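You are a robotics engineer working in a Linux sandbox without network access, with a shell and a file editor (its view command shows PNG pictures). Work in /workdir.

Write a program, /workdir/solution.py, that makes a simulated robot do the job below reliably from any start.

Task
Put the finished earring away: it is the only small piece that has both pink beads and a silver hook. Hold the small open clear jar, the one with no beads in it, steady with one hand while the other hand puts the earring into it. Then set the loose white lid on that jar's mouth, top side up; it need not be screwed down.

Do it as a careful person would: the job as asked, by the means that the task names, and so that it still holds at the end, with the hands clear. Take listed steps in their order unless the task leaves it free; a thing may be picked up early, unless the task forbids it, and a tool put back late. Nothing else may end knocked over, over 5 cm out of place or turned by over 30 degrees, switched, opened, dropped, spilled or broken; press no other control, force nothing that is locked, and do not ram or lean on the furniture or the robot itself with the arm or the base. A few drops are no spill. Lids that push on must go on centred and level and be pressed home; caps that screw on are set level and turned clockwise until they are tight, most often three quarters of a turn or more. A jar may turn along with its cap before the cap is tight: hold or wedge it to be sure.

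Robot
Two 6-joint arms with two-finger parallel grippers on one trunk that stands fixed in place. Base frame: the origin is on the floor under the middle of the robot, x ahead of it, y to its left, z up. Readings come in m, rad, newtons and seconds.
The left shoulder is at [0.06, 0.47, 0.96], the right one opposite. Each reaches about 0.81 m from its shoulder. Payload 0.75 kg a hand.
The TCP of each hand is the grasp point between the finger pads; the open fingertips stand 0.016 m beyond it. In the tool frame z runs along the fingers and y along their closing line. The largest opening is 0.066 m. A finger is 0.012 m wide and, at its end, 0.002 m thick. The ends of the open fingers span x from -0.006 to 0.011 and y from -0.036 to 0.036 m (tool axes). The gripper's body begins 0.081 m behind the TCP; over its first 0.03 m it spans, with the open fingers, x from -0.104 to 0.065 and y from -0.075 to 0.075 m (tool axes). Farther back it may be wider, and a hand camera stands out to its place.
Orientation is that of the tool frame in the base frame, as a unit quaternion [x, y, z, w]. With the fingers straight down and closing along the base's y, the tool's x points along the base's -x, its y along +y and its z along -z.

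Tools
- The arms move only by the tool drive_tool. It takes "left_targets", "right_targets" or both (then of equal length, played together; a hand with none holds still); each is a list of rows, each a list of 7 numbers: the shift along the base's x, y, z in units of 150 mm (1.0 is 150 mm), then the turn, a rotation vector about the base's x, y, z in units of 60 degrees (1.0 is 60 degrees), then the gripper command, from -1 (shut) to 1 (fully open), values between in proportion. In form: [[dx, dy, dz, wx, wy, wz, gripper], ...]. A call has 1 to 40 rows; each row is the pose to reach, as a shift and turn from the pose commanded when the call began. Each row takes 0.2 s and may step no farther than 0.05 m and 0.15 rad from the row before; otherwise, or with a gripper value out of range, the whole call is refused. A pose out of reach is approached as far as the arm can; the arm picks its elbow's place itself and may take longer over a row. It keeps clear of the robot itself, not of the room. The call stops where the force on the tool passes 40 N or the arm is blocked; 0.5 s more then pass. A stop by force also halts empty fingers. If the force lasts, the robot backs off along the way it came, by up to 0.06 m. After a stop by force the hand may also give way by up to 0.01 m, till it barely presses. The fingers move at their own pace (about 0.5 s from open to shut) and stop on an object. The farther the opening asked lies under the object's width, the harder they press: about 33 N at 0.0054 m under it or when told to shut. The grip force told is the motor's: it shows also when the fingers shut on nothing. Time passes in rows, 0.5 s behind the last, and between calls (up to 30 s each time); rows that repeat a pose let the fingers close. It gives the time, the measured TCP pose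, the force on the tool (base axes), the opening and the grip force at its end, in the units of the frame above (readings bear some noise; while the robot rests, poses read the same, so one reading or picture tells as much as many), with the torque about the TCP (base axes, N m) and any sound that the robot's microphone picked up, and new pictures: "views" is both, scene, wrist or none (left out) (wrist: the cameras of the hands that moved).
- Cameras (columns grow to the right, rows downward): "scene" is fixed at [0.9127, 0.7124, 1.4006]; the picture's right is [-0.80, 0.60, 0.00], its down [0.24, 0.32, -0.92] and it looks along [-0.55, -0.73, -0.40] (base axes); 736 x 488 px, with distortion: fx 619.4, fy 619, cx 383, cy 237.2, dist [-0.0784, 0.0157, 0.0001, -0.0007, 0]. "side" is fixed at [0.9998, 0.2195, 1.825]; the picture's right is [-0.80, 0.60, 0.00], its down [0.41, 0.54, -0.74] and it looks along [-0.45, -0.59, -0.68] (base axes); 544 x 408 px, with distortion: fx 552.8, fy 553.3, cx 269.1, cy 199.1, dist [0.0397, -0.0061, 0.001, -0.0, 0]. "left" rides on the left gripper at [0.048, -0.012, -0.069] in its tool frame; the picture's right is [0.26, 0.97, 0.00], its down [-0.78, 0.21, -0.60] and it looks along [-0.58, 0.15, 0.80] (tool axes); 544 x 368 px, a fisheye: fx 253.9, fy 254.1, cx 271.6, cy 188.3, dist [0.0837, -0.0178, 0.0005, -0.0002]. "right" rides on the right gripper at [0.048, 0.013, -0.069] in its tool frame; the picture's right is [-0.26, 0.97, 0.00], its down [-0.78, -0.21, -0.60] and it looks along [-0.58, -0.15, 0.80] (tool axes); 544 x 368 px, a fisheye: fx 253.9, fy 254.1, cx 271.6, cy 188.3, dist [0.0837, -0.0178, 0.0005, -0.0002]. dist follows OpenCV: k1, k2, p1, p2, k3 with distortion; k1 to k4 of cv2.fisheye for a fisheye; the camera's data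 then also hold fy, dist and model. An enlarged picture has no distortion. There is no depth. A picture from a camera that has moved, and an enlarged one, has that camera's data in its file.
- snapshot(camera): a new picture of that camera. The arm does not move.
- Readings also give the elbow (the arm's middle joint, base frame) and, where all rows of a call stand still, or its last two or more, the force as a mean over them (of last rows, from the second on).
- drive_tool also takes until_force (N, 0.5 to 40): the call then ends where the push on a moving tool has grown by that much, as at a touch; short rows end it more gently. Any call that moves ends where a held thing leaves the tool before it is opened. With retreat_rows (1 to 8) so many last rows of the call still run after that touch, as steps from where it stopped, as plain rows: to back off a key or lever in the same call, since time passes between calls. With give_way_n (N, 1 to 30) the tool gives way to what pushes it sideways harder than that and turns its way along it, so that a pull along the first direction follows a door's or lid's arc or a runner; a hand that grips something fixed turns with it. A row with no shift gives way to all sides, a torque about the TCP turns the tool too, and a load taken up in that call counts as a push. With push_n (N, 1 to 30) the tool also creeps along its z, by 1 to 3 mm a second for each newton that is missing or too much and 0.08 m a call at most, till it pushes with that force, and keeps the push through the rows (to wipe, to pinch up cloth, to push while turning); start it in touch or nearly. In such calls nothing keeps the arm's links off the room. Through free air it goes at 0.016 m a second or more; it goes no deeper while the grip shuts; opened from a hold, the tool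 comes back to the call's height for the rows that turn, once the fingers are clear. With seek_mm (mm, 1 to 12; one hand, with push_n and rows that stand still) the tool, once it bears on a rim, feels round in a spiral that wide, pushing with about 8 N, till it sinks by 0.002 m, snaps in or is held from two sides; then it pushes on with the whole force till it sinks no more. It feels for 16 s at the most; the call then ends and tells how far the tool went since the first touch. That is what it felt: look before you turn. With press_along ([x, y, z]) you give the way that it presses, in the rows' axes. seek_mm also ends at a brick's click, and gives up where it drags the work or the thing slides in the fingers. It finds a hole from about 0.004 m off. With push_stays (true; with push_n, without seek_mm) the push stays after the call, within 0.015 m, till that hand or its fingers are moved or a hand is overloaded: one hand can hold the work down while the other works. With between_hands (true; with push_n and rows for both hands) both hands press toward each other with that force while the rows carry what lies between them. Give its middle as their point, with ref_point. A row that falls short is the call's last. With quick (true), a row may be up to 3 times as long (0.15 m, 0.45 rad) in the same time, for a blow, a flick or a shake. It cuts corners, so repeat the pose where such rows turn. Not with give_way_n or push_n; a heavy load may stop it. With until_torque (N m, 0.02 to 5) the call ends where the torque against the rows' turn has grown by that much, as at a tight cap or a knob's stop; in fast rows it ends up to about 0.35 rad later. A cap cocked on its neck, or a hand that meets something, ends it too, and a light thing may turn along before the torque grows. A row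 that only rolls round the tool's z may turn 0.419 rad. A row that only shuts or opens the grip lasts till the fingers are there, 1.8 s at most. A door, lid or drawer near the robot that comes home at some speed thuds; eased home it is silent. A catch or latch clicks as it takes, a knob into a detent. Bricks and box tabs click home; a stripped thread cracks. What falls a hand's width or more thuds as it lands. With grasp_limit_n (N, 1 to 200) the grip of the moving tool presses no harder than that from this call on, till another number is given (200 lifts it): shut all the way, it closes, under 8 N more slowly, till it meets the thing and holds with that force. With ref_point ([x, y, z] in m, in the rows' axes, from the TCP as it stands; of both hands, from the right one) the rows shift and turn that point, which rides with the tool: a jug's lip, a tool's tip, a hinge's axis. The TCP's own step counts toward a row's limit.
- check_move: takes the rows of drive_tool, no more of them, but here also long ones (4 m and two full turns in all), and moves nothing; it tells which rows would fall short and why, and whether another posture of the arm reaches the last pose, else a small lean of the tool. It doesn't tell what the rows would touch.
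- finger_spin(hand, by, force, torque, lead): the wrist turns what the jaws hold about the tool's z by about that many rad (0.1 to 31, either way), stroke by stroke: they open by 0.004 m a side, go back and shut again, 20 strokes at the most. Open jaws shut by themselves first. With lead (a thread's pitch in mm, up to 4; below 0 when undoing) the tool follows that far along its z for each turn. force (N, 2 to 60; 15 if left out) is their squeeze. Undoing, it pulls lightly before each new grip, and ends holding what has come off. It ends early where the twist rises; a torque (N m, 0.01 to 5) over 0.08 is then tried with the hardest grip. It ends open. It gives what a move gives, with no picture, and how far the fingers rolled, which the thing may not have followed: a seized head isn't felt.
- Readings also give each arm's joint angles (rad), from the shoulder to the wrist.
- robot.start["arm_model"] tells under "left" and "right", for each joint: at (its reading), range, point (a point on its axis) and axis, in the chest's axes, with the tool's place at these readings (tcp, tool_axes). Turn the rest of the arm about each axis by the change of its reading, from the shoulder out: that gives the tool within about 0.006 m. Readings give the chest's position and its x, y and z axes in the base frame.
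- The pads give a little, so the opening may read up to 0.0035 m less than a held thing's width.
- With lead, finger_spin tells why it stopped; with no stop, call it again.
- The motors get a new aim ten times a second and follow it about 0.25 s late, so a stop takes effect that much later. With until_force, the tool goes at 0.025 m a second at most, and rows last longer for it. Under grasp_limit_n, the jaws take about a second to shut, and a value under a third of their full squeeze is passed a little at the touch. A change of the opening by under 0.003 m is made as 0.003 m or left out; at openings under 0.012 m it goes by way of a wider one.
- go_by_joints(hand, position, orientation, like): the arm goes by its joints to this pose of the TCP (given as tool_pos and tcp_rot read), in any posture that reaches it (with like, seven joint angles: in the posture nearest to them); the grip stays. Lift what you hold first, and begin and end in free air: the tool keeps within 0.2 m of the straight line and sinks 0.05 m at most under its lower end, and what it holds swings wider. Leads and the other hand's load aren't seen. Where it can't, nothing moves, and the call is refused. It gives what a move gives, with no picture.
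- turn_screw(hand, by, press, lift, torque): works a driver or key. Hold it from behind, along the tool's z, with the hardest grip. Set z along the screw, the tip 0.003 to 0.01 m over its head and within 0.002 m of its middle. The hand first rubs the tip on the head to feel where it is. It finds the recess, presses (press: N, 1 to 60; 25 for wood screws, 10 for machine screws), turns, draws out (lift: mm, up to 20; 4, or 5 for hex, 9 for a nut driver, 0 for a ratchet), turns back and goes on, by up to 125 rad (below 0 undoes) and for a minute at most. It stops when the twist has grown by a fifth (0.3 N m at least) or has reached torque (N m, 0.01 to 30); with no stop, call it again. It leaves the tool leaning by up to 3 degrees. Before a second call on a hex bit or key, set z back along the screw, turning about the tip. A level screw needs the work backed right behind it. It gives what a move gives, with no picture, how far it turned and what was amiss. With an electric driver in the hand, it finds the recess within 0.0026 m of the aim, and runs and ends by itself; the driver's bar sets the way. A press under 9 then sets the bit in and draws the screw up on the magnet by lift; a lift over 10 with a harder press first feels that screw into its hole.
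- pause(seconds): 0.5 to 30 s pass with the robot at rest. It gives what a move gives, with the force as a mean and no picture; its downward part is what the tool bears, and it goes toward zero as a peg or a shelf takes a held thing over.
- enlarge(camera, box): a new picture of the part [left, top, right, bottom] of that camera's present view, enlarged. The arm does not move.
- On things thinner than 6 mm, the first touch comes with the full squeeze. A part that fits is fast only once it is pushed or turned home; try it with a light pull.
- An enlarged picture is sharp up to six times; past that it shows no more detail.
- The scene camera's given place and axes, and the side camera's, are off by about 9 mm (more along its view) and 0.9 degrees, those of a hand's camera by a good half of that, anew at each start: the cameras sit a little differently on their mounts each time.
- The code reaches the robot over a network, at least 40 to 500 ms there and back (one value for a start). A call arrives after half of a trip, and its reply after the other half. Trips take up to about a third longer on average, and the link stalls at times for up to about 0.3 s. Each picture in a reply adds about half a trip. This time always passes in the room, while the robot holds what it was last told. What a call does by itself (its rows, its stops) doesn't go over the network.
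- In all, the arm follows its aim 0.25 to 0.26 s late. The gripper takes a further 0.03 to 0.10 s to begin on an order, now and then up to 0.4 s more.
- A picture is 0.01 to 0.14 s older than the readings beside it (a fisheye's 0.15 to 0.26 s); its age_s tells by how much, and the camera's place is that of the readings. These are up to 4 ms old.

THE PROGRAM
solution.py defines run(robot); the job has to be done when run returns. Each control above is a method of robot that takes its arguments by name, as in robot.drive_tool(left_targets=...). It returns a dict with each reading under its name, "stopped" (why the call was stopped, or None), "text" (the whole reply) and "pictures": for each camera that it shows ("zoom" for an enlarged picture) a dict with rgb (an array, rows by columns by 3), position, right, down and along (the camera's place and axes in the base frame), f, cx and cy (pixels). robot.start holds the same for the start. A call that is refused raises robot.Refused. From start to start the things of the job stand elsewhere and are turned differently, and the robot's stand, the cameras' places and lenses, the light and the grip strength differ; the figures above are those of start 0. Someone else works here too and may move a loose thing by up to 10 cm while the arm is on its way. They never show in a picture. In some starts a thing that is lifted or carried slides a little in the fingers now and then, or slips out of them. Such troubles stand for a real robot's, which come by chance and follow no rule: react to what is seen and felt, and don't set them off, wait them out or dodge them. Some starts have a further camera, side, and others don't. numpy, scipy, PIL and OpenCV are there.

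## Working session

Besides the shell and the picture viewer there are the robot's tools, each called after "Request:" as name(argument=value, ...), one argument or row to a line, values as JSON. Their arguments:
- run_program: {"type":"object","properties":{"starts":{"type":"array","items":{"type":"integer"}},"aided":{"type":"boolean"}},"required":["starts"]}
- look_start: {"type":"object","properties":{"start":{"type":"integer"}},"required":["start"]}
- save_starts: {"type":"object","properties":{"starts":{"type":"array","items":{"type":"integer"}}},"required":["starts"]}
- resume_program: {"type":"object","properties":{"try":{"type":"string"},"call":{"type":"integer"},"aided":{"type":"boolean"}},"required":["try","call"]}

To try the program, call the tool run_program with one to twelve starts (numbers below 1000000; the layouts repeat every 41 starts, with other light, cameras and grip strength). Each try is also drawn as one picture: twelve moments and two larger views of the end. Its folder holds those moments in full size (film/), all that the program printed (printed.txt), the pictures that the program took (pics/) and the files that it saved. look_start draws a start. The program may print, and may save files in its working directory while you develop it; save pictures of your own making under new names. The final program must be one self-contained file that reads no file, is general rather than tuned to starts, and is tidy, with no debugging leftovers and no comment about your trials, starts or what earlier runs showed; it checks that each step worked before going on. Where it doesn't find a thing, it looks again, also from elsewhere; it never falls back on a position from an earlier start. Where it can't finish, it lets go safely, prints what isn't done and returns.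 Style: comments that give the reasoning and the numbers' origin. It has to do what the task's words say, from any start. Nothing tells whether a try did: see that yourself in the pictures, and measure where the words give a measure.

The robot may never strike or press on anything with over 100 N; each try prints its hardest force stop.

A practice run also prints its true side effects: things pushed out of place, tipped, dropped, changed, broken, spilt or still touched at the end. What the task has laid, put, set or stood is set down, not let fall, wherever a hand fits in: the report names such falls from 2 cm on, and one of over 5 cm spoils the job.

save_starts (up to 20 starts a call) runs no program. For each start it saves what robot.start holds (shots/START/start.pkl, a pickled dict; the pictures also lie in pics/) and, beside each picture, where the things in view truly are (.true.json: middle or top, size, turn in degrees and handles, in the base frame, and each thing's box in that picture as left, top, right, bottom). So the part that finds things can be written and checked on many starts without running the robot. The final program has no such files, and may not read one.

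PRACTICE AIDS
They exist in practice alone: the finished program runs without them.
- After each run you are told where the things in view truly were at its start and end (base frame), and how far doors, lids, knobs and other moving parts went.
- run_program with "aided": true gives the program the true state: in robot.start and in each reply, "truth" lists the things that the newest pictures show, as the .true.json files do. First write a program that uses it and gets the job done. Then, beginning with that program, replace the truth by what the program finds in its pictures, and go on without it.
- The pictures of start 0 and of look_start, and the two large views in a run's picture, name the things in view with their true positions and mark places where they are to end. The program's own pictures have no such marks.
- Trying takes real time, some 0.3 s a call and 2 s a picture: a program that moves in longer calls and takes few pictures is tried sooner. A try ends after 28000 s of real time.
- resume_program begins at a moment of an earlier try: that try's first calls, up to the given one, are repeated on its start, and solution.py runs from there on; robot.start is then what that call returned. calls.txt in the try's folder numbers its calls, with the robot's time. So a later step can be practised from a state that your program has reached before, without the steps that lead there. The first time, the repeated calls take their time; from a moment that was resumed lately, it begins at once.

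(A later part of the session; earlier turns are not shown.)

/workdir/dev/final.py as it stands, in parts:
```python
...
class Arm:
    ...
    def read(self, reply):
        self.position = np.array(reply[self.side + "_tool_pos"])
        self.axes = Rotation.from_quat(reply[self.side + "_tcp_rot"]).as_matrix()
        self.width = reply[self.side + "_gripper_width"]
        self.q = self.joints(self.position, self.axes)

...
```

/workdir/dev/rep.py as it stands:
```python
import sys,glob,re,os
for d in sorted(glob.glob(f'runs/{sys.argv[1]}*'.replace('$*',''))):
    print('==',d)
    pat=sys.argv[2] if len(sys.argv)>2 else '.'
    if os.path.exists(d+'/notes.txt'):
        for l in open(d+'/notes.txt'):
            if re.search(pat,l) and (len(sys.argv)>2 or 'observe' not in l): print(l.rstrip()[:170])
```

```bash
cd /workdir && python dev/rep.py 057 '!!|take.*earring'; grep -n -B12 -A3 STOP runs/057_start270/drive.txt | cut -c1-220
```

```text
== runs/057_start123
!! inject stop carry_jar 1
!! retreat injected stop carry_jar 1
take right earring 0.005 ([11.1  0.1 13.7] [996.5   8.7  82.9] [    8.6 -1000.      1.9])
== runs/057_start259
take right earring 0.005 ([ 9.8  0.  15.1] [967.1   3.6 254.5] [    3.3 -1000.      1.7])
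== runs/057_start262
take right earring 0.005 ([ 9.1  0.1 15.9] [938.1  14.8 345.9] [  13.3 -999.9    6.7])
!! inject slip insert 2
!! retreat injected slip insert 2
take right earring 0.005 ([11.1  0.2 13.7] [996.   20.2  86.7] [  20.4 -999.8   -1.4])
== runs/057_start265
take right earring 0.005 ([-3.7 -0.  13.7] [-996.3   -9.8   85.4] [ -9.  999.9  10.3])
!! inject slip insert 1
!! retreat injected slip insert 1
take right earring 0.005 ([ 8.3  0.  16.6] [908.7   1.7 417.4] [   6.3 -999.9   -9.6])
== runs/057_start267
!! inject stop grip_jar 3
!! retreat injected stop grip_jar 3
take right earring 0.005 ([ 8.3 -0.4 16.6] [904.6 -49.3 423.5] [ -43.5 -998.8  -23.5])
== runs/057_start270
take right earring 0.005 ([ 8.3 -0.  16.6] [906.5   0.1 422.1] [   -2.3 -1000.      5.2])
!! inject slip insert 2
!! retreat injected slip insert 2
take left earring 0.005 ([ 9.8 -0.2 15.1] [966.8 -24.5 254.3] [ 24.1 999.7   4.6])
!! retreat the left hand was stopped: stopped in row 5 (left hand): the held thing left the tool; the commanded pose is now the measured one
== runs/057_start276
take right earring 0.005 ([ 9.8 -0.1 15.2] [965.7 -14.1 259.2] [ -14.  -999.9   -2.1])
== runs/057_start82
take right earring 0.005 ([11.1 -0.1 13.7] [996.3 -11.5  84.8] [ -11.6 -999.9    0.3])
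!! inject slip insert 1
!! retreat injected slip insert 1
take right earring 0.005 ([11.1  0.1 13.7] [996.4  14.6  84. ] [  15.2 -999.9   -6.7])
66-225.3 r line/place/close_in/grip_jar [407.    6.9 801. ] aim [4 4 5] q [ 0.81  0.64  1.5   1.97  0.42 -2.31] F [2.7, 2.4, -1.6] [-1.7, 1.1, 0.4] w 0.0661 
67-227.1 r line/place/close_in/grip_jar [410.7  23.4 788.8] aim [6 6 7] q [ 0.83  0.58  1.42  1.97  0.42 -2.29] F [-1.9, -2.4, -0.6] [-1.3, 1.0, 1.6] w 0.0661 
68-228.7 r line/place/close_in/grip_jar [414.7  25.1 792.5] aim [3 5 6] q [ 0.83  0.58  1.41  1.97  0.42 -2.29] F [0.5, 0.7, -0.6] [-0.4, 0.6, 0.4] w 0.0661 
69-230.5 r line/place/close_in/grip_jar [414.   24.6 792. ] aim [3 5 5] q [ 0.83  0.58  1.41  1.97  0.42 -2.29] F [1.9, 1.1, -2.7] [-1.0, -0.1, 0.3] w 0.0661 
70-233.4 r grip/take/take/grip_jar/stow_earr [412.9  24.8 791.8] aim [4 5 5] q [ 0.83  0.58  1.41  1.96  0.42 -2.28] F [-3.3, -2.7, -0.6] [-0.8, -0.4, -0.1] w 0.0455 
71-238.0 l swing/travel/insert/stow_earr [412.4  82.4 890.8] aim [ 3 -3 10] q [-0.62  0.79  1.21 -0.68  1.11  1.61] F [-2.0, -0.2, -2.5] [-2.4, -1.4, -0.1] w 0.005 
72-239.8 l line/insert/stow_earr [427.4  67.2 902.1] aim [ 3 -3 10] q [-0.63  0.76  1.11 -0.66  1.13  1.55] F [-9.7, 5.6, -2.3] [-1.3, -1.3, 0.5] w 0.005 
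73-244.7 l line/insert/stow_earr [423.   28.1 869.5] aim [ 3 -4 10] q [-0.69  0.65  1.03 -0.67  1.06  1.52] F [-1.0, 0.4, -2.2] [-0.4, -0.8, 0.2] w 0.005 
74-248.5 l line/place/insert/stow_earr [412.2  27.9 869.8] aim [ 4 -3 11] q [-0.71  0.68  1.08 -0.68  1.03  1.53] F [5.4, -5.5, 0.7] [-0.4, -0.3, 0.6] w 0.005 
75-250.0 l line/place/insert/stow_earr [413.5  28.9 871.5] aim [ 3 -3 10] q [-0.7   0.67  1.07 -0.67  1.05  1.53] F [-1.8, 2.3, -0.5] [-1.2, -0.7, 0.1] w 0.005 
76-252.2 l line/place/insert/stow_earr [413.3  28.8 849.9] aim [ 4 -3 10] q [-0.7   0.64  1.09 -0.69  1.01  1.56] F [-8.9, 7.6, -1.4] [-0.7, 0.3, -0.4] w 0.005 
77-254.4 l line/place/insert/stow_earr [417.   22.9 836.8] aim [ 4 -2  7] q [-0.71  0.6   1.06 -0.7   0.99  1.58] F [8.0, -8.4, 1.3] [2.0, 2.0, -0.2] w 0.005 
78:256.1 l line/place/insert/stow_earr [417.1  26.6 830.9] aim [ 4 -3  8] q [-0.7   0.59  1.06 -0.69  1.    1.56] F [-5.8, 4.1, 0.2] [1.7, 1.3, 0.5] w 0.0 STOP
79-257.1 l rest/retreat/retreat [417.1  26.5 831. ] aim [ 4 -3  8] q [-0.7   0.59  1.06 -0.69  1.    1.56] F [-4.8, 3.2, -0.5] [1.9, 1.4, 0.4] w 0.0 
80-259.1 l line/rise/retreat/retreat [417.5  26.4 882.4] aim [ 3 -3 12] q [-0.7   0.67  1.02 -0.65  1.1   1.48] F [2.4, -3.4, -1.0] [1.2, 1.4, 0.1] w 0.0 
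81-260.1 r rest/retreat/retreat [413.6  25.6 793. ] aim [3 4 5] q [ 0.83  0.58  1.41  1.97  0.42 -2.29] F [1.3, 0.5, 0.7] [4.5, -2.6, -0.9] w 0.0454 
```

```bash
cd /workdir && cp dev/final.py dev/final_v3.py && cp dev/final.py solution.py && python -c "import ast;ast.parse(open('solution.py').read())"
```

```text
(no output)
```

Request:
run_program(
  starts=[278,279,280,281,282,283,284,285,286,287,288,289],
)

```text
start 278: the program ran to its end; ended at 219 s after 97 calls; force stops 0; side effects: none; picture: runs/058_start278/film.png
truly, at the start (base frame, m): spare bead jar middle [0.508, 0.013, 0.789], turned -61.0 degrees; bead earring middle [0.314, -0.207, 0.761], turned -130.0 degrees; jar lid middle [0.43, 0.07, 0.766], turned -90.0 degrees; bead drop middle [0.3, -0.199, 0.763], turned to -60.6 degrees (shut -125.0, open 125.0); ear hook middle [0.593, 0.105, 0.761], turned -35.0 degrees; ear hook middle [0.605, 0.026, 0.761], turned -29.0 degrees; ear hook middle [0.633, 0.087, 0.761], turned -151.0 degrees; bead link middle [0.622, 0.013, 0.763], turned 66.0 degrees; ear hook middle [0.637, 0.091, 0.761], turned -1.0 degrees; ear hook middle [0.621, 0.0, 0.761], turned -5.0 degrees; sorting dish middle [0.58, 0.28, 0.772], turned -90.0 degrees; ear hook middle [0.62, -0.005, 0.761], turned -92.0 degrees; ear hook middle [0.621, -0.031, 0.761], turned 9.0 degrees; ear hook middle [0.62, -0.031, 0.761], turned -166.0 degrees; round-nose pliers handle middle [0.532, -0.155, 0.766], turned to -0.0 degrees (shut 0.0, open 15.0); round-nose pliers middle [0.557, -0.152, 0.766], turned -90.0 degrees
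truly, at the end (base frame, m): spare bead jar middle [0.515, 0.009, 0.789], turned -60.0 degrees; bead earring middle [0.515, 0.015, 0.765], turned -175.0 degrees; jar lid middle [0.515, 0.009, 0.818], turned -103.0 degrees; kitchen scale tare button middle [0.524, 0.515, 0.779], slid to -0.0 (shut 0.0, open 0.002); sorting dish middle [0.58, 0.28, 0.772], turned -90.0 degrees; sorting dish middle [0.6, -0.3, 0.772], turned -90.0 degrees; brass bangle middle [0.62, -0.47, 0.762], turned -90.0 degrees; round-nose pliers handle middle [0.532, -0.155, 0.766], turned to -0.0 degrees (shut 0.0, open 15.0); steel bangle middle [0.65, -0.385, 0.762], turned -90.0 degrees; sorting dish middle [0.66, 0.37, 0.772], turned -90.0 degrees; round-nose pliers middle [0.557, -0.152, 0.766], turned -90.0 degrees; head pin middle [0.568, 0.164, 0.761], turned 160.0 degrees; kitchen scale middle [0.61, 0.57, 0.769], turned -90.0 degrees; head pin middle [0.572, 0.164, 0.761], turned 164.0 degrees; head pin middle [0.576, 0.163, 0.761], turned 169.0 degrees; head pin middle [0.593, 0.164, 0.761], turned -174.0 degrees
truly, parts that move: bead drop turns from -125 (shut) to 125 (open) degrees: -60.6 at the start, -125 to -14.9 on the way, -124.9 at the end; round-nose pliers handle turns from 0 (shut) to 15 (open) degrees: -0 at the start, -0 to -0 on the way, -0 at the end; kitchen scale tare button slides from 0 (shut) to 2 (open) mm: -0 at the start, -0 to -0 on the way, -0 at the end; hook eye turns from 0 (shut) to 70 (open) degrees: -0 at the start, -0 to -0 on the way, -0 at the end; hook eye turns from 0 (shut) to 70 (open) degrees: -0 at the start, -0 to -0 on the way, -0 at the end; hook eye turns from 0 (shut) to 70 (open) degrees: -0 at the start, -0 to -0 on the way, -0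 at the end; hook eye turns from 0 (shut) to 70 (open) degrees: -0 at the start, -0 to -0 on the way, -0 at the end; hook eye turns from 0 (shut) to 70 (open) degrees: -0 at the start, -0 to -0 on the way, -0 at the end

start 279: the program ran to its end; ended at 230 s after 95 calls; force stops 0; side effects: none; picture: runs/058_start279/film.png
truly, at the start (base frame, m): spare bead jar middle [0.322, 0.006, 0.789], turned 57.0 degrees; bead earring middle [0.315, -0.19, 0.761], turned -15.0 degrees; jar lid middle [0.38, 0.12, 0.766], turned -90.0 degrees; bead drop middle [0.313, -0.206, 0.763], turned to -60.6 degrees (shut -125.0, open 125.0); round-nose pliers handle middle [0.482, -0.105, 0.766], turned to -0.0 degrees (shut 0.0, open 15.0); round-nose pliers middle [0.507, -0.101, 0.766], turned -90.0 degrees; ear hook middle [0.542, 0.155, 0.761], turned -35.0 degrees; head pin middle [0.518, 0.214, 0.761], turned 160.0 degrees; ear hook middle [0.555, 0.076, 0.761], turned -29.0 degrees; ear hook middle [0.583, 0.137, 0.761], turned -151.0 degrees; sorting dish middle [0.55, -0.25, 0.772], turned -90.0 degrees; ear hook middle [0.587, 0.141, 0.761], turned -1.0 degrees; sorting dish middle [0.53, 0.33, 0.772], turned -90.0 degrees; bead link middle [0.628, 0.109, 0.763], turned 145.0 degrees; bead link middle [0.644, 0.104, 0.763], turned 134.0 degrees; steel bangle middle [0.6, -0.335, 0.762], turned -90.0 degrees
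truly, at the end (base frame, m): spare bead jar middle [0.332, 0.012, 0.789], turned 57.0 degrees; bead earring middle [0.329, 0.013, 0.765], turned -114.0 degrees; jar lid middle [0.332, 0.012, 0.818], turned -129.0 degrees; sorting dish middle [0.53, 0.33, 0.772], turned -90.0 degrees; kitchen scale tare button middle [0.474, 0.565, 0.779], slid to -0.0 (shut 0.0, open 0.002); sponge middle [0.53, -0.53, 0.776]; brass bangle middle [0.57, -0.42, 0.762], turned -90.0 degrees; sorting dish middle [0.55, -0.25, 0.772], turned -90.0 degrees; head pin middle [0.518, 0.214, 0.761], turned 160.0 degrees; head pin middle [0.522, 0.214, 0.761], turned 164.0 degrees; head pin middle [0.535, 0.216, 0.761], turned 178.0 degrees; sorting dish middle [0.61, 0.42, 0.772], turned -90.0 degrees; steel bangle middle [0.6, -0.335, 0.762], turned -90.0 degrees; head pin middle [0.539, 0.213, 0.761], turned -178.0 degrees; head pin middle [0.543, 0.214, 0.761], turned -174.0 degrees; head pin middle [0.547, 0.213, 0.761], turned -169.0 degrees
truly, parts that move: bead drop turns from -125 (shut) to 125 (open) degrees: -60.6 at the start, -112.7 to -12.1 on the way, -112.7 at the end; round-nose pliers handle turns from 0 (shut) to 15 (open) degrees: -0 at the start, -0 to -0 on the way, -0 at the end; flat-nose pliers handle turns from 0 (shut) to 24 (open) degrees: -0 at the start, -0 to -0 on the way, -0 at the end; hook eye turns from 0 (shut) to 70 (open) degrees: -0 at the start, -0 to -0 on the way, -0 at the end; hook eye turns from 0 (shut) to 70 (open) degrees: -0 at the start, -0 to -0 on the way, -0 at the end; hook eye turns from 0 (shut) to 70 (open) degrees: -0 at the start, -0 to -0 on the way, -0 at the end; hook eye turns from 0 (shut) to 70 (open) degrees: -0 at the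 start, -0 to -0 on the way, -0 at the end; hook eye turns from 0 (shut) to 70 (open) degrees: -0 at the start, -0 to -0 on the way, -0 at the end

start 280: the program ran to its end; ended at 228 s after 107 calls; force stops 0; side effects: none; picture: runs/058_start280/film.png
truly, at the start (base frame, m): spare bead jar middle [0.417, -0.09, 0.789], turned 92.0 degrees; jar lid middle [0.48, 0.12, 0.766], turned -90.0 degrees; bead drop middle [0.492, -0.063, 0.763], turned to -60.6 degrees (shut -125.0, open 125.0); round-nose pliers handle middle [0.582, -0.105, 0.766], turned to -0.0 degrees (shut 0.0, open 15.0); round-nose pliers middle [0.607, -0.102, 0.766], turned -90.0 degrees
truly, at the end (base frame, m): spare bead jar middle [0.427, -0.087, 0.789], turned 92.0 degrees; bead earring middle [0.421, -0.092, 0.774], turned -101.0 degrees; jar lid middle [0.427, -0.087, 0.818], turned -70.0 degrees; kitchen scale tare button middle [0.574, 0.565, 0.779], slid to -0.0 (shut 0.0, open 0.002); sorting dish middle [0.63, 0.33, 0.772], turned -90.0 degrees; bead drop middle [0.418, -0.08, 0.767], turned to -81.2 degrees (shut -125.0, open 125.0); sponge middle [0.63, -0.53, 0.776]; brass bangle middle [0.67, -0.42, 0.762], turned -90.0 degrees; sorting dish middle [0.65, -0.25, 0.772], turned -90.0 degrees
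truly, parts that move: bead drop turns from -125 (shut) to 125 (open) degrees: -60.6 at the start, -85.9 to -15.4 on the way, -81.2 at the end; round-nose pliers handle turns from 0 (shut) to 15 (open) degrees: -0 at the start, -0 to -0 on the way, -0 at the end; flat-nose pliers handle turns from 0 (shut) to 24 (open) degrees: -0 at the start, -0 to -0 on the way, -0 at the end; kitchen scale tare button slides from 0 (shut) to 2 (open) mm: -0 at the start, -0 to -0 on the way, -0 at the end; resin lamp key slides from 0 (shut) to 2 (open) mm: -0 at the start, -0 to -0 on the way, -0 at the end; pin end turns from 0 (shut) to 85 (open) degrees: -0 at the start, -0 to -0 on the way, -0 at the end; pin end turns from 0 (shut) to 85 (open) degrees: -0 at the start, -0 to -0 on the way, -0 at the end; pin end turns from 0 (shut) to 85 (open) degrees: 0 at the start, 0 to 0 on the way, 0 at the end

start 281: the program ran to its end; ended at 226 s after 102 calls; force stops 0; side effects: none; picture: runs/058_start281/film.png
truly, at the start (base frame, m): spare bead jar middle [0.36, 0.063, 0.789], turned -59.0 degrees; bead earring middle [0.419, -0.113, 0.761], turned 159.0 degrees; jar lid middle [0.43, 0.07, 0.766], turned -90.0 degrees; bead drop middle [0.422, -0.098, 0.763], turned to -60.6 degrees (shut -125.0, open 125.0); round-nose pliers handle middle [0.532, -0.155, 0.766], turned to -0.0 degrees (shut 0.0, open 15.0); round-nose pliers middle [0.557, -0.151, 0.766], turned -90.0 degrees; sorting dish middle [0.6, -0.3, 0.772], turned -90.0 degrees; ear hook middle [0.62, -0.031, 0.761], turned -166.0 degrees; ear hook middle [0.62, -0.005, 0.761], turned -92.0 degrees; bead link middle [0.622, 0.013, 0.763], turned 66.0 degrees; sorting dish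 middle [0.58, 0.28, 0.772], turned -90.0 degrees
truly, at the end (base frame, m): spare bead jar middle [0.329, 0.1, 0.789], turned -53.0 degrees; bead earring middle [0.324, 0.105, 0.765], turned -127.0 degrees; jar lid middle [0.329, 0.1, 0.818], turned -117.0 degrees; kitchen scale tare button middle [0.524, 0.515, 0.779], slid to -0.0 (shut 0.0, open 0.002); sorting dish middle [0.58, 0.28, 0.772], turned -90.0 degrees; bead drop middle [0.318, 0.11, 0.767], turned to -125.0 degrees (shut -125.0, open 125.0); sorting dish middle [0.6, -0.3, 0.772], turned -90.0 degrees; brass bangle middle [0.62, -0.47, 0.762], turned -90.0 degrees; sponge middle [0.58, -0.58, 0.776]; round-nose pliers handle middle [0.532, -0.155, 0.766], turned to -0.0 degrees (shut 0.0, open 15.0); steel bangle middle [0.65, -0.385, 0.762], turned -90.0 degrees; round-nose pliers middle [0.557, -0.151, 0.766], turned -90.0 degrees; sorting dish middle [0.66, 0.37, 0.772], turned -90.0 degrees; head pin middle [0.568, 0.164, 0.761], turned 160.0 degrees; kitchen scale middle [0.61, 0.57, 0.769], turned -90.0 degrees; head pin middle [0.572, 0.164, 0.761], turned 164.0 degrees
truly, parts that move: bead drop turns from -125 (shut) to 125 (open) degrees: -60.6 at the start, -125 to -11 on the way, -125 at the end; round-nose pliers handle turns from 0 (shut) to 15 (open) degrees: -0 at the start, -0 to -0 on the way, -0 at the end; kitchen scale tare button slides from 0 (shut) to 2 (open) mm: -0 at the start, -0 to -0 on the way, -0 at the end; flat-nose pliers handle turns from 0 (shut) to 24 (open) degrees: -0 at the start, -0 to -0 on the way, -0 at the end

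start 282: the program ran to its end; ended at 327 s after 145 calls; force stops 0; side effects: none; picture: runs/058_start282/film.png
truly, at the start (base frame, m): spare bead jar middle [0.513, 0.065, 0.789], turned 111.0 degrees; jar lid middle [0.48, 0.22, 0.766], turned -90.0 degrees; bead drop middle [0.414, -0.144, 0.763], turned to -60.6 degrees (shut -125.0, open 125.0); round-nose pliers handle middle [0.582, -0.005, 0.766], turned to -0.0 degrees (shut 0.0, open 15.0)
truly, at the end (base frame, m): spare bead jar middle [0.522, 0.043, 0.789], turned 105.0 degrees; bead earring middle [0.515, 0.043, 0.765], turned 60.0 degrees; jar lid middle [0.522, 0.043, 0.818], turned -140.0 degrees; sponge middle [0.63, -0.43, 0.776]; sorting dish middle [0.63, 0.43, 0.772], turned -90.0 degrees; ear hook middle [0.643, 0.255, 0.761], turned -35.0 degrees; water jug middle [0.68, -0.575, 0.832], turned -70.0 degrees; brass bangle middle [0.67, -0.32, 0.762], turned -90.0 degrees; kitchen scale tare button middle [0.574, 0.665, 0.779], slid to -0.0 (shut 0.0, open 0.002)
truly, parts that move: bead drop turns from -125 (shut) to 125 (open) degrees: -60.6 at the start, -125 to -12.8 on the way, -125 at the end; round-nose pliers handle turns from 0 (shut) to 15 (open) degrees: -0 at the start, -0 to -0 on the way, -0 at the end; flat-nose pliers handle turns from 0 (shut) to 24 (open) degrees: -0 at the start, -0 to -0 on the way, -0 at the end; kitchen scale tare button slides from 0 (shut) to 2 (open) mm: -0 at the start, -0 to -0 on the way, -0 at the end; hook eye turns from 0 (shut) to 70 (open) degrees: -0 at the start, -0 to -0 on the way, -0 at the end; hook eye turns from 0 (shut) to 70 (open) degrees: -0 at the start, -0 to -0 on the way, -0 at the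 end; hook eye turns from 0 (shut) to 70 (open) degrees: -0 at the start, -0 to -0 on the way, -0 at the end; hook eye turns from 0 (shut) to 70 (open) degrees: -0 at the start, -0 to -0 on the way, -0 at the end

start 283: the program ran to its end; ended at 223 s after 104 calls; force stops 0; side effects: none; picture: runs/058_start283/film.png
truly, at the start (base frame, m): spare bead jar middle [0.511, -0.057, 0.789], turned 116.0 degrees; bead earring middle [0.375, -0.144, 0.761], turned 66.0 degrees; jar lid middle [0.48, 0.12, 0.766], turned -90.0 degrees; bead drop middle [0.39, -0.149, 0.763], turned to -60.6 degrees (shut -125.0, open 125.0); round-nose pliers handle middle [0.582, -0.105, 0.766], turned to -0.0 degrees (shut 0.0, open 15.0); round-nose pliers middle [0.607, -0.102, 0.766], turned -90.0 degrees; sorting dish middle [0.65, -0.25, 0.772], turned -90.0 degrees; bead link middle [0.672, 0.063, 0.763], turned 66.0 degrees; sorting dish middle [0.63, 0.33, 0.772], turned -90.0 degrees; steel bangle middle [0.7, -0.335, 0.762], turned -90.0 degrees
truly, at the end (base frame, m): spare bead jar middle [0.448, -0.036, 0.789], turned 118.0 degrees; bead earring middle [0.446, -0.043, 0.765], turned 119.0 degrees; jar lid middle [0.448, -0.036, 0.818], turned -70.0 degrees; kitchen scale tare button middle [0.574, 0.565, 0.779], slid to -0.0 (shut 0.0, open 0.002); sorting dish middle [0.63, 0.33, 0.772], turned -90.0 degrees; sponge middle [0.63, -0.53, 0.776]; sorting dish middle [0.65, -0.25, 0.772], turned -90.0 degrees; bead drop middle [0.439, -0.047, 0.767], turned to -125.0 degrees (shut -125.0, open 125.0)
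truly, parts that move: bead drop turns from -125 (shut) to 125 (open) degrees: -60.6 at the start, -125 to -12.6 on the way, -125 at the end; round-nose pliers handle turns from 0 (shut) to 15 (open) degrees: -0 at the start, -0 to -0 on the way, -0 at the end; flat-nose pliers handle turns from 0 (shut) to 24 (open) degrees: -0 at the start, -0 to -0 on the way, -0 at the end; kitchen scale tare button slides from 0 (shut) to 2 (open) mm: -0 at the start, -0 to -0 on the way, -0 at the end
stow_earring: the jar is not where it was

start 284: the program ran to its end; ended at 228 s after 97 calls; force stops 0; side effects: none; picture: runs/058_start284/film.png
truly, at the start (base frame, m): spare bead jar middle [0.352, -0.016, 0.789], turned -150.0 degrees; bead earring middle [0.335, -0.132, 0.761], turned 91.0 degrees; jar lid middle [0.43, 0.07, 0.766], turned -90.0 degrees; bead drop middle [0.351, -0.129, 0.763], turned to -60.6 degrees (shut -125.0, open 125.0); round-nose pliers handle middle [0.532, -0.155, 0.766], turned to -0.0 degrees (shut 0.0, open 15.0); round-nose pliers middle [0.557, -0.152, 0.766], turned -90.0 degrees; sorting dish middle [0.6, -0.3, 0.772], turned -90.0 degrees; head pin middle [0.568, 0.164, 0.761], turned 160.0 degrees; head pin middle [0.581, 0.163, 0.761], turned 174.0 degrees; head pin middle [0.585, 0.166, 0.761], turned 178.0 degrees; sorting dish middle [0.58, 0.28, 0.772], turned -90.0 degrees; steel bangle middle [0.65, -0.385, 0.762], turned -90.0 degrees; bead link middle [0.678, 0.059, 0.763], turned 145.0 degrees; bead link middle [0.681, 0.045, 0.763], turned 101.0 degrees; bead link middle [0.694, 0.054, 0.763], turned 134.0 degrees; brass bangle middle [0.62, -0.47, 0.762], turned -90.0 degrees
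truly, at the end (base frame, m): spare bead jar middle [0.361, -0.013, 0.789], turned -151.0 degrees; bead earring middle [0.358, -0.017, 0.765], turned 108.0 degrees; jar lid middle [0.361, -0.013, 0.818], turned -99.0 degrees; kitchen scale tare button middle [0.524, 0.515, 0.779], slid to -0.0 (shut 0.0, open 0.002); sorting dish middle [0.58, 0.28, 0.772], turned -90.0 degrees; sorting dish middle [0.6, -0.3, 0.772], turned -90.0 degrees; brass bangle middle [0.62, -0.47, 0.762], turned -90.0 degrees; sponge middle [0.58, -0.58, 0.776]; round-nose pliers handle middle [0.532, -0.155, 0.766], turned to -0.0 degrees (shut 0.0, open 15.0); steel bangle middle [0.65, -0.385, 0.762], turned -90.0 degrees; round-nose pliers middle [0.557, -0.152, 0.766], turned -90.0 degrees; sorting dish middle [0.66, 0.37, 0.772], turned -90.0 degrees; kitchen scale middle [0.61, 0.57, 0.769], turned -90.0 degrees; head pin middle [0.568, 0.164, 0.761], turned 160.0 degrees; head pin middle [0.581, 0.163, 0.761], turned 174.0 degrees; head pin middle [0.585, 0.166, 0.761], turned 178.0 degrees
truly, parts that move: bead drop turns from -125 (shut) to 125 (open) degrees: -60.6 at the start, -118.3 to -12.6 on the way, -118.3 at the end; round-nose pliers handle turns from 0 (shut) to 15 (open) degrees: -0 at the start, -0 to -0 on the way, -0 at the end; flat-nose pliers handle turns from 0 (shut) to 24 (open) degrees: -0 at the start, -0 to -0 on the way, -0 at the end; hook eye turns from 0 (shut) to 70 (open) degrees: -0 at the start, -0 to -0 on the way, -0 at the end; kitchen scale tare button slides from 0 (shut) to 2 (open) mm: -0 at the start, -0 to -0 on the way, -0 at the end

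start 285: the program ran to its end; ended at 197 s after 93 calls; force stops 0; side effects: none; picture: runs/058_start285/film.png
truly, at the start (base frame, m): spare bead jar middle [0.378, -0.084, 0.789], turned 100.0 degrees; bead earring middle [0.314, -0.146, 0.761], turned 26.0 degrees; jar lid middle [0.38, 0.12, 0.766], turned -90.0 degrees; bead drop middle [0.323, -0.159, 0.763], turned to -60.6 degrees (shut -125.0, open 125.0); round-nose pliers handle middle [0.482, -0.105, 0.766], turned to -0.0 degrees (shut 0.0, open 15.0); round-nose pliers middle [0.507, -0.102, 0.766], turned -90.0 degrees; sorting dish middle [0.55, -0.25, 0.772], turned -90.0 degrees; steel bangle middle [0.6, -0.335, 0.762], turned -90.0 degrees; brass bangle middle [0.57, -0.42, 0.762], turned -90.0 degrees; bead link middle [0.572, 0.063, 0.763], turned 66.0 degrees; heart charm middle [0.7, -0.172, 0.77], turned 20.0 degrees; sponge middle [0.53, -0.53, 0.776]; heart charm middle [0.703, -0.122, 0.77], turned 25.0 degrees; bead link middle [0.628, 0.109, 0.763], turned 145.0 degrees; bead link middle [0.631, 0.095, 0.763], turned 101.0 degrees
truly, at the end (base frame, m): spare bead jar middle [0.373, -0.077, 0.789], turned 101.0 degrees; bead earring middle [0.363, -0.081, 0.768], turned 59.0 degrees; jar lid middle [0.373, -0.077, 0.818], turned -97.0 degrees; sorting dish middle [0.53, 0.33, 0.772], turned -90.0 degrees; kitchen scale tare button middle [0.474, 0.565, 0.779], slid to -0.0 (shut 0.0, open 0.002); sponge middle [0.53, -0.53, 0.776]; brass bangle middle [0.57, -0.42, 0.762], turned -90.0 degrees; sorting dish middle [0.55, -0.25, 0.772], turned -90.0 degrees; head pin middle [0.518, 0.214, 0.761], turned 160.0 degrees; head pin middle [0.522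, 0.214, 0.761], turned 164.0 degrees; head pin middle [0.526, 0.213, 0.761], turned 169.0 degrees; head pin middle [0.531, 0.213, 0.761], turned 174.0 degrees; head pin middle [0.535, 0.216, 0.761], turned 178.0 degrees; sorting dish middle [0.61, 0.42, 0.772], turned -90.0 degrees; steel bangle middle [0.6, -0.335, 0.762], turned -90.0 degrees; head pin middle [0.539, 0.213, 0.761], turned -178.0 degrees
truly, parts that move: bead drop turns from -125 (shut) to 125 (open) degrees: -60.6 at the start, -125 to -11.6 on the way, -125 at the end; round-nose pliers handle turns from 0 (shut) to 15 (open) degrees: -0 at the start, -0 to -0 on the way, -0 at the end; kitchen scale tare button slides from 0 (shut) to 2 (open) mm: -0 at the start, -0 to -0 on the way, -0 at the end; flat-nose pliers handle turns from 0 (shut) to 24 (open) degrees: -0 at the start, -0 to -0 on the way, -0 at the end

start 286: the program ran to its end; ended at 203 s after 96 calls; force stops 0; side effects: none; picture: runs/058_start286/film.png
truly, at the start (base frame, m): spare bead jar middle [0.314, 0.026, 0.789], turned -107.0 degrees; bead earring middle [0.44, -0.065, 0.761], turned 95.0 degrees; jar lid middle [0.43, 0.17, 0.766], turned -90.0 degrees; bead drop middle [0.455, -0.061, 0.763], turned to -60.6 degrees (shut -125.0, open 125.0); round-nose pliers handle middle [0.532, -0.055, 0.766], turned to -0.0 degrees (shut 0.0, open 15.0); round-nose pliers middle [0.557, -0.052, 0.766], turned -90.0 degrees; sorting dish middle [0.6, -0.2, 0.772], turned -90.0 degrees
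truly, at the end (base frame, m): spare bead jar middle [0.321, 0.029, 0.789], turned -107.0 degrees; bead earring middle [0.319, 0.027, 0.765], turned -159.0 degrees; jar lid middle [0.321, 0.029, 0.818], turned -83.0 degrees; sorting dish middle [0.58, 0.38, 0.772], turned -90.0 degrees; sponge middle [0.58, -0.48, 0.776]; kitchen scale tare button middle [0.524, 0.615, 0.779], slid to -0.0 (shut 0.0, open 0.002); brass bangle middle [0.62, -0.37, 0.762], turned -90.0 degrees; sorting dish middle [0.6, -0.2, 0.772], turned -90.0 degrees; water jug middle [0.63, -0.625, 0.832], turned -70.0 degrees; sorting dish middle [0.66, 0.47, 0.772], turned -90.0 degrees; steel bangle middle [0.65, -0.285, 0.762], turned -90.0 degrees; bead drop middle [0.314, 0.04, 0.767], turned to -82.6 degrees (shut -125.0, open 125.0)
truly, parts that move: bead drop turns from -125 (shut) to 125 (open) degrees: -60.6 at the start, -82.7 to -14.8 on the way, -82.6 at the end; round-nose pliers handle turns from 0 (shut) to 15 (open) degrees: -0 at the start, -0 to -0 on the way, -0 at the end; kitchen scale tare button slides from 0 (shut) to 2 (open) mm: -0 at the start, -0 to -0 on the way, -0 at the end; flat-nose pliers handle turns from 0 (shut) to 24 (open) degrees: -0 at the start, -0 to -0 on the way, -0 at the end

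start 287: the program ran to its end; ended at 524 s after 231 calls; force stops 0; side effects: none; picture: runs/058_start287/film.png
truly, at the start (base frame, m): spare bead jar middle [0.465, -0.595, 0.789], turned -135.0 degrees; bead earring middle [0.413, -0.844, 0.761], turned 93.0 degrees; jar lid middle [0.636, -0.537, 0.766], turned -135.0 degrees
truly, at the end (base frame, m): spare bead jar middle [0.476, -0.585, 0.789], turned -130.0 degrees; bead earring middle [0.471, -0.582, 0.765], turned 9.0 degrees; jar lid middle [0.476, -0.585, 0.818], turned -148.0 degrees; bead drop middle [0.469, -0.574, 0.767], turned to -125.0 degrees (shut -125.0, open 125.0)
truly, parts that move: round-nose pliers handle turns from 0 (shut) to 15 (open) degrees: -0 at the start, -0 to -0 on the way, -0 at the end; flat-nose pliers handle turns from 0 (shut) to 24 (open) degrees: -0 at the start, -0 to -0 on the way, -0 at the end; bead drop turns from -125 (shut) to 125 (open) degrees: -60.6 at the start, -125 to -15.3 on the way, -125 at the end
close_jar: the lid is not seated

start 288: the program ran to its end; ended at 221 s after 88 calls; force stops 0; side effects: none; picture: runs/058_start288/film.png
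truly, at the start (base frame, m): spare bead jar middle [0.401, -0.109, 0.789], turned -35.0 degrees; bead earring middle [0.504, -0.204, 0.761], turned -105.0 degrees; jar lid middle [0.48, 0.12, 0.766], turned -90.0 degrees; bead drop middle [0.488, -0.202, 0.763], turned to -60.6 degrees (shut -125.0, open 125.0); round-nose pliers handle middle [0.582, -0.105, 0.766], turned to -0.0 degrees (shut 0.0, open 15.0); sorting dish middle [0.65, -0.25, 0.772], turned -90.0 degrees; round-nose pliers middle [0.607, -0.102, 0.766], turned -90.0 degrees; brass bangle middle [0.67, -0.42, 0.762], turned -90.0 degrees; steel bangle middle [0.7, -0.335, 0.762], turned -90.0 degrees; sponge middle [0.63, -0.53, 0.776]
truly, at the end (base frame, m): spare bead jar middle [0.413, -0.105, 0.789], turned -29.0 degrees; bead earring middle [0.408, -0.109, 0.765], turned 103.0 degrees; jar lid middle [0.413, -0.105, 0.818], turned -40.0 degrees; bead drop middle [0.4, -0.112, 0.767], turned to -122.1 degrees (shut -125.0, open 125.0); kitchen scale tare button middle [0.574, 0.565, 0.779], slid to -0.0 (shut 0.0, open 0.002); sorting dish middle [0.63, 0.33, 0.772], turned -90.0 degrees; sponge middle [0.63, -0.53, 0.776]; brass bangle middle [0.67, -0.42, 0.762], turned -90.0 degrees; sorting dish middle [0.65, -0.25, 0.772], turned -90.0 degrees
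truly, parts that move: bead drop turns from -125 (shut) to 125 (open) degrees: -60.6 at the start, -125 to -11.7 on the way, -122.1 at the end; round-nose pliers handle turns from 0 (shut) to 15 (open) degrees: -0 at the start, -0 to -0 on the way, -0 at the end; kitchen scale tare button slides from 0 (shut) to 2 (open) mm: -0 at the start, -0 to -0 on the way, -0 at the end

start 289: the program ran to its end; ended at 211 s after 93 calls; force stops 0; side effects: none; picture: runs/058_start289/film.png
truly, at the start (base frame, m): spare bead jar middle [0.467, -0.026, 0.789], turned -57.0 degrees; jar lid middle [0.43, 0.17, 0.766], turned -90.0 degrees; round-nose pliers handle middle [0.532, -0.055, 0.766], turned to -0.0 degrees (shut 0.0, open 15.0); bead drop middle [0.521, -0.184, 0.763], turned to -60.6 degrees (shut -125.0, open 125.0); round-nose pliers middle [0.557, -0.051, 0.766], turned -90.0 degrees
truly, at the end (base frame, m): spare bead jar middle [0.461, -0.032, 0.789], turned -56.0 degrees; bead earring middle [0.458, -0.028, 0.765], turned -109.0 degrees; jar lid middle [0.461, -0.032, 0.818], turned -60.0 degrees; sorting dish middle [0.58, 0.38, 0.772], turned -90.0 degrees; sponge middle [0.58, -0.48, 0.776]; kitchen scale tare button middle [0.524, 0.615, 0.779], slid to -0.0 (shut 0.0, open 0.002); brass bangle middle [0.62, -0.37, 0.762], turned -90.0 degrees; sorting dish middle [0.6, -0.2, 0.772], turned -90.0 degrees; ear hook middle [0.592, 0.205, 0.761], turned -35.0 degrees; water jug middle [0.63, -0.625, 0.832], turned -70.0 degrees; sorting dish middle [0.66, 0.47, 0.772], turned -90.0 degrees; steel bangle middle [0.65, -0.285, 0.762], turned -90.0 degrees
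truly, parts that move: round-nose pliers handle turns from 0 (shut) to 15 (open) degrees: -0 at the start, -0 to -0 on the way, -0 at the end; bead drop turns from -125 (shut) to 125 (open) degrees: -60.6 at the start, -125 to -14.7 on the way, -124.9 at the end; kitchen scale tare button slides from 0 (shut) to 2 (open) mm: -0 at the start, -0 to -0 on the way, -0 at the end; flat-nose pliers handle turns from 0 (shut) to 24 (open) degrees: -0 at the start, -0 to -0 on the way, -0 at the end; hook eye turns from 0 (shut) to 70 (open) degrees: -0 at the start, -0 to -0 on the way, -0 at the end
```

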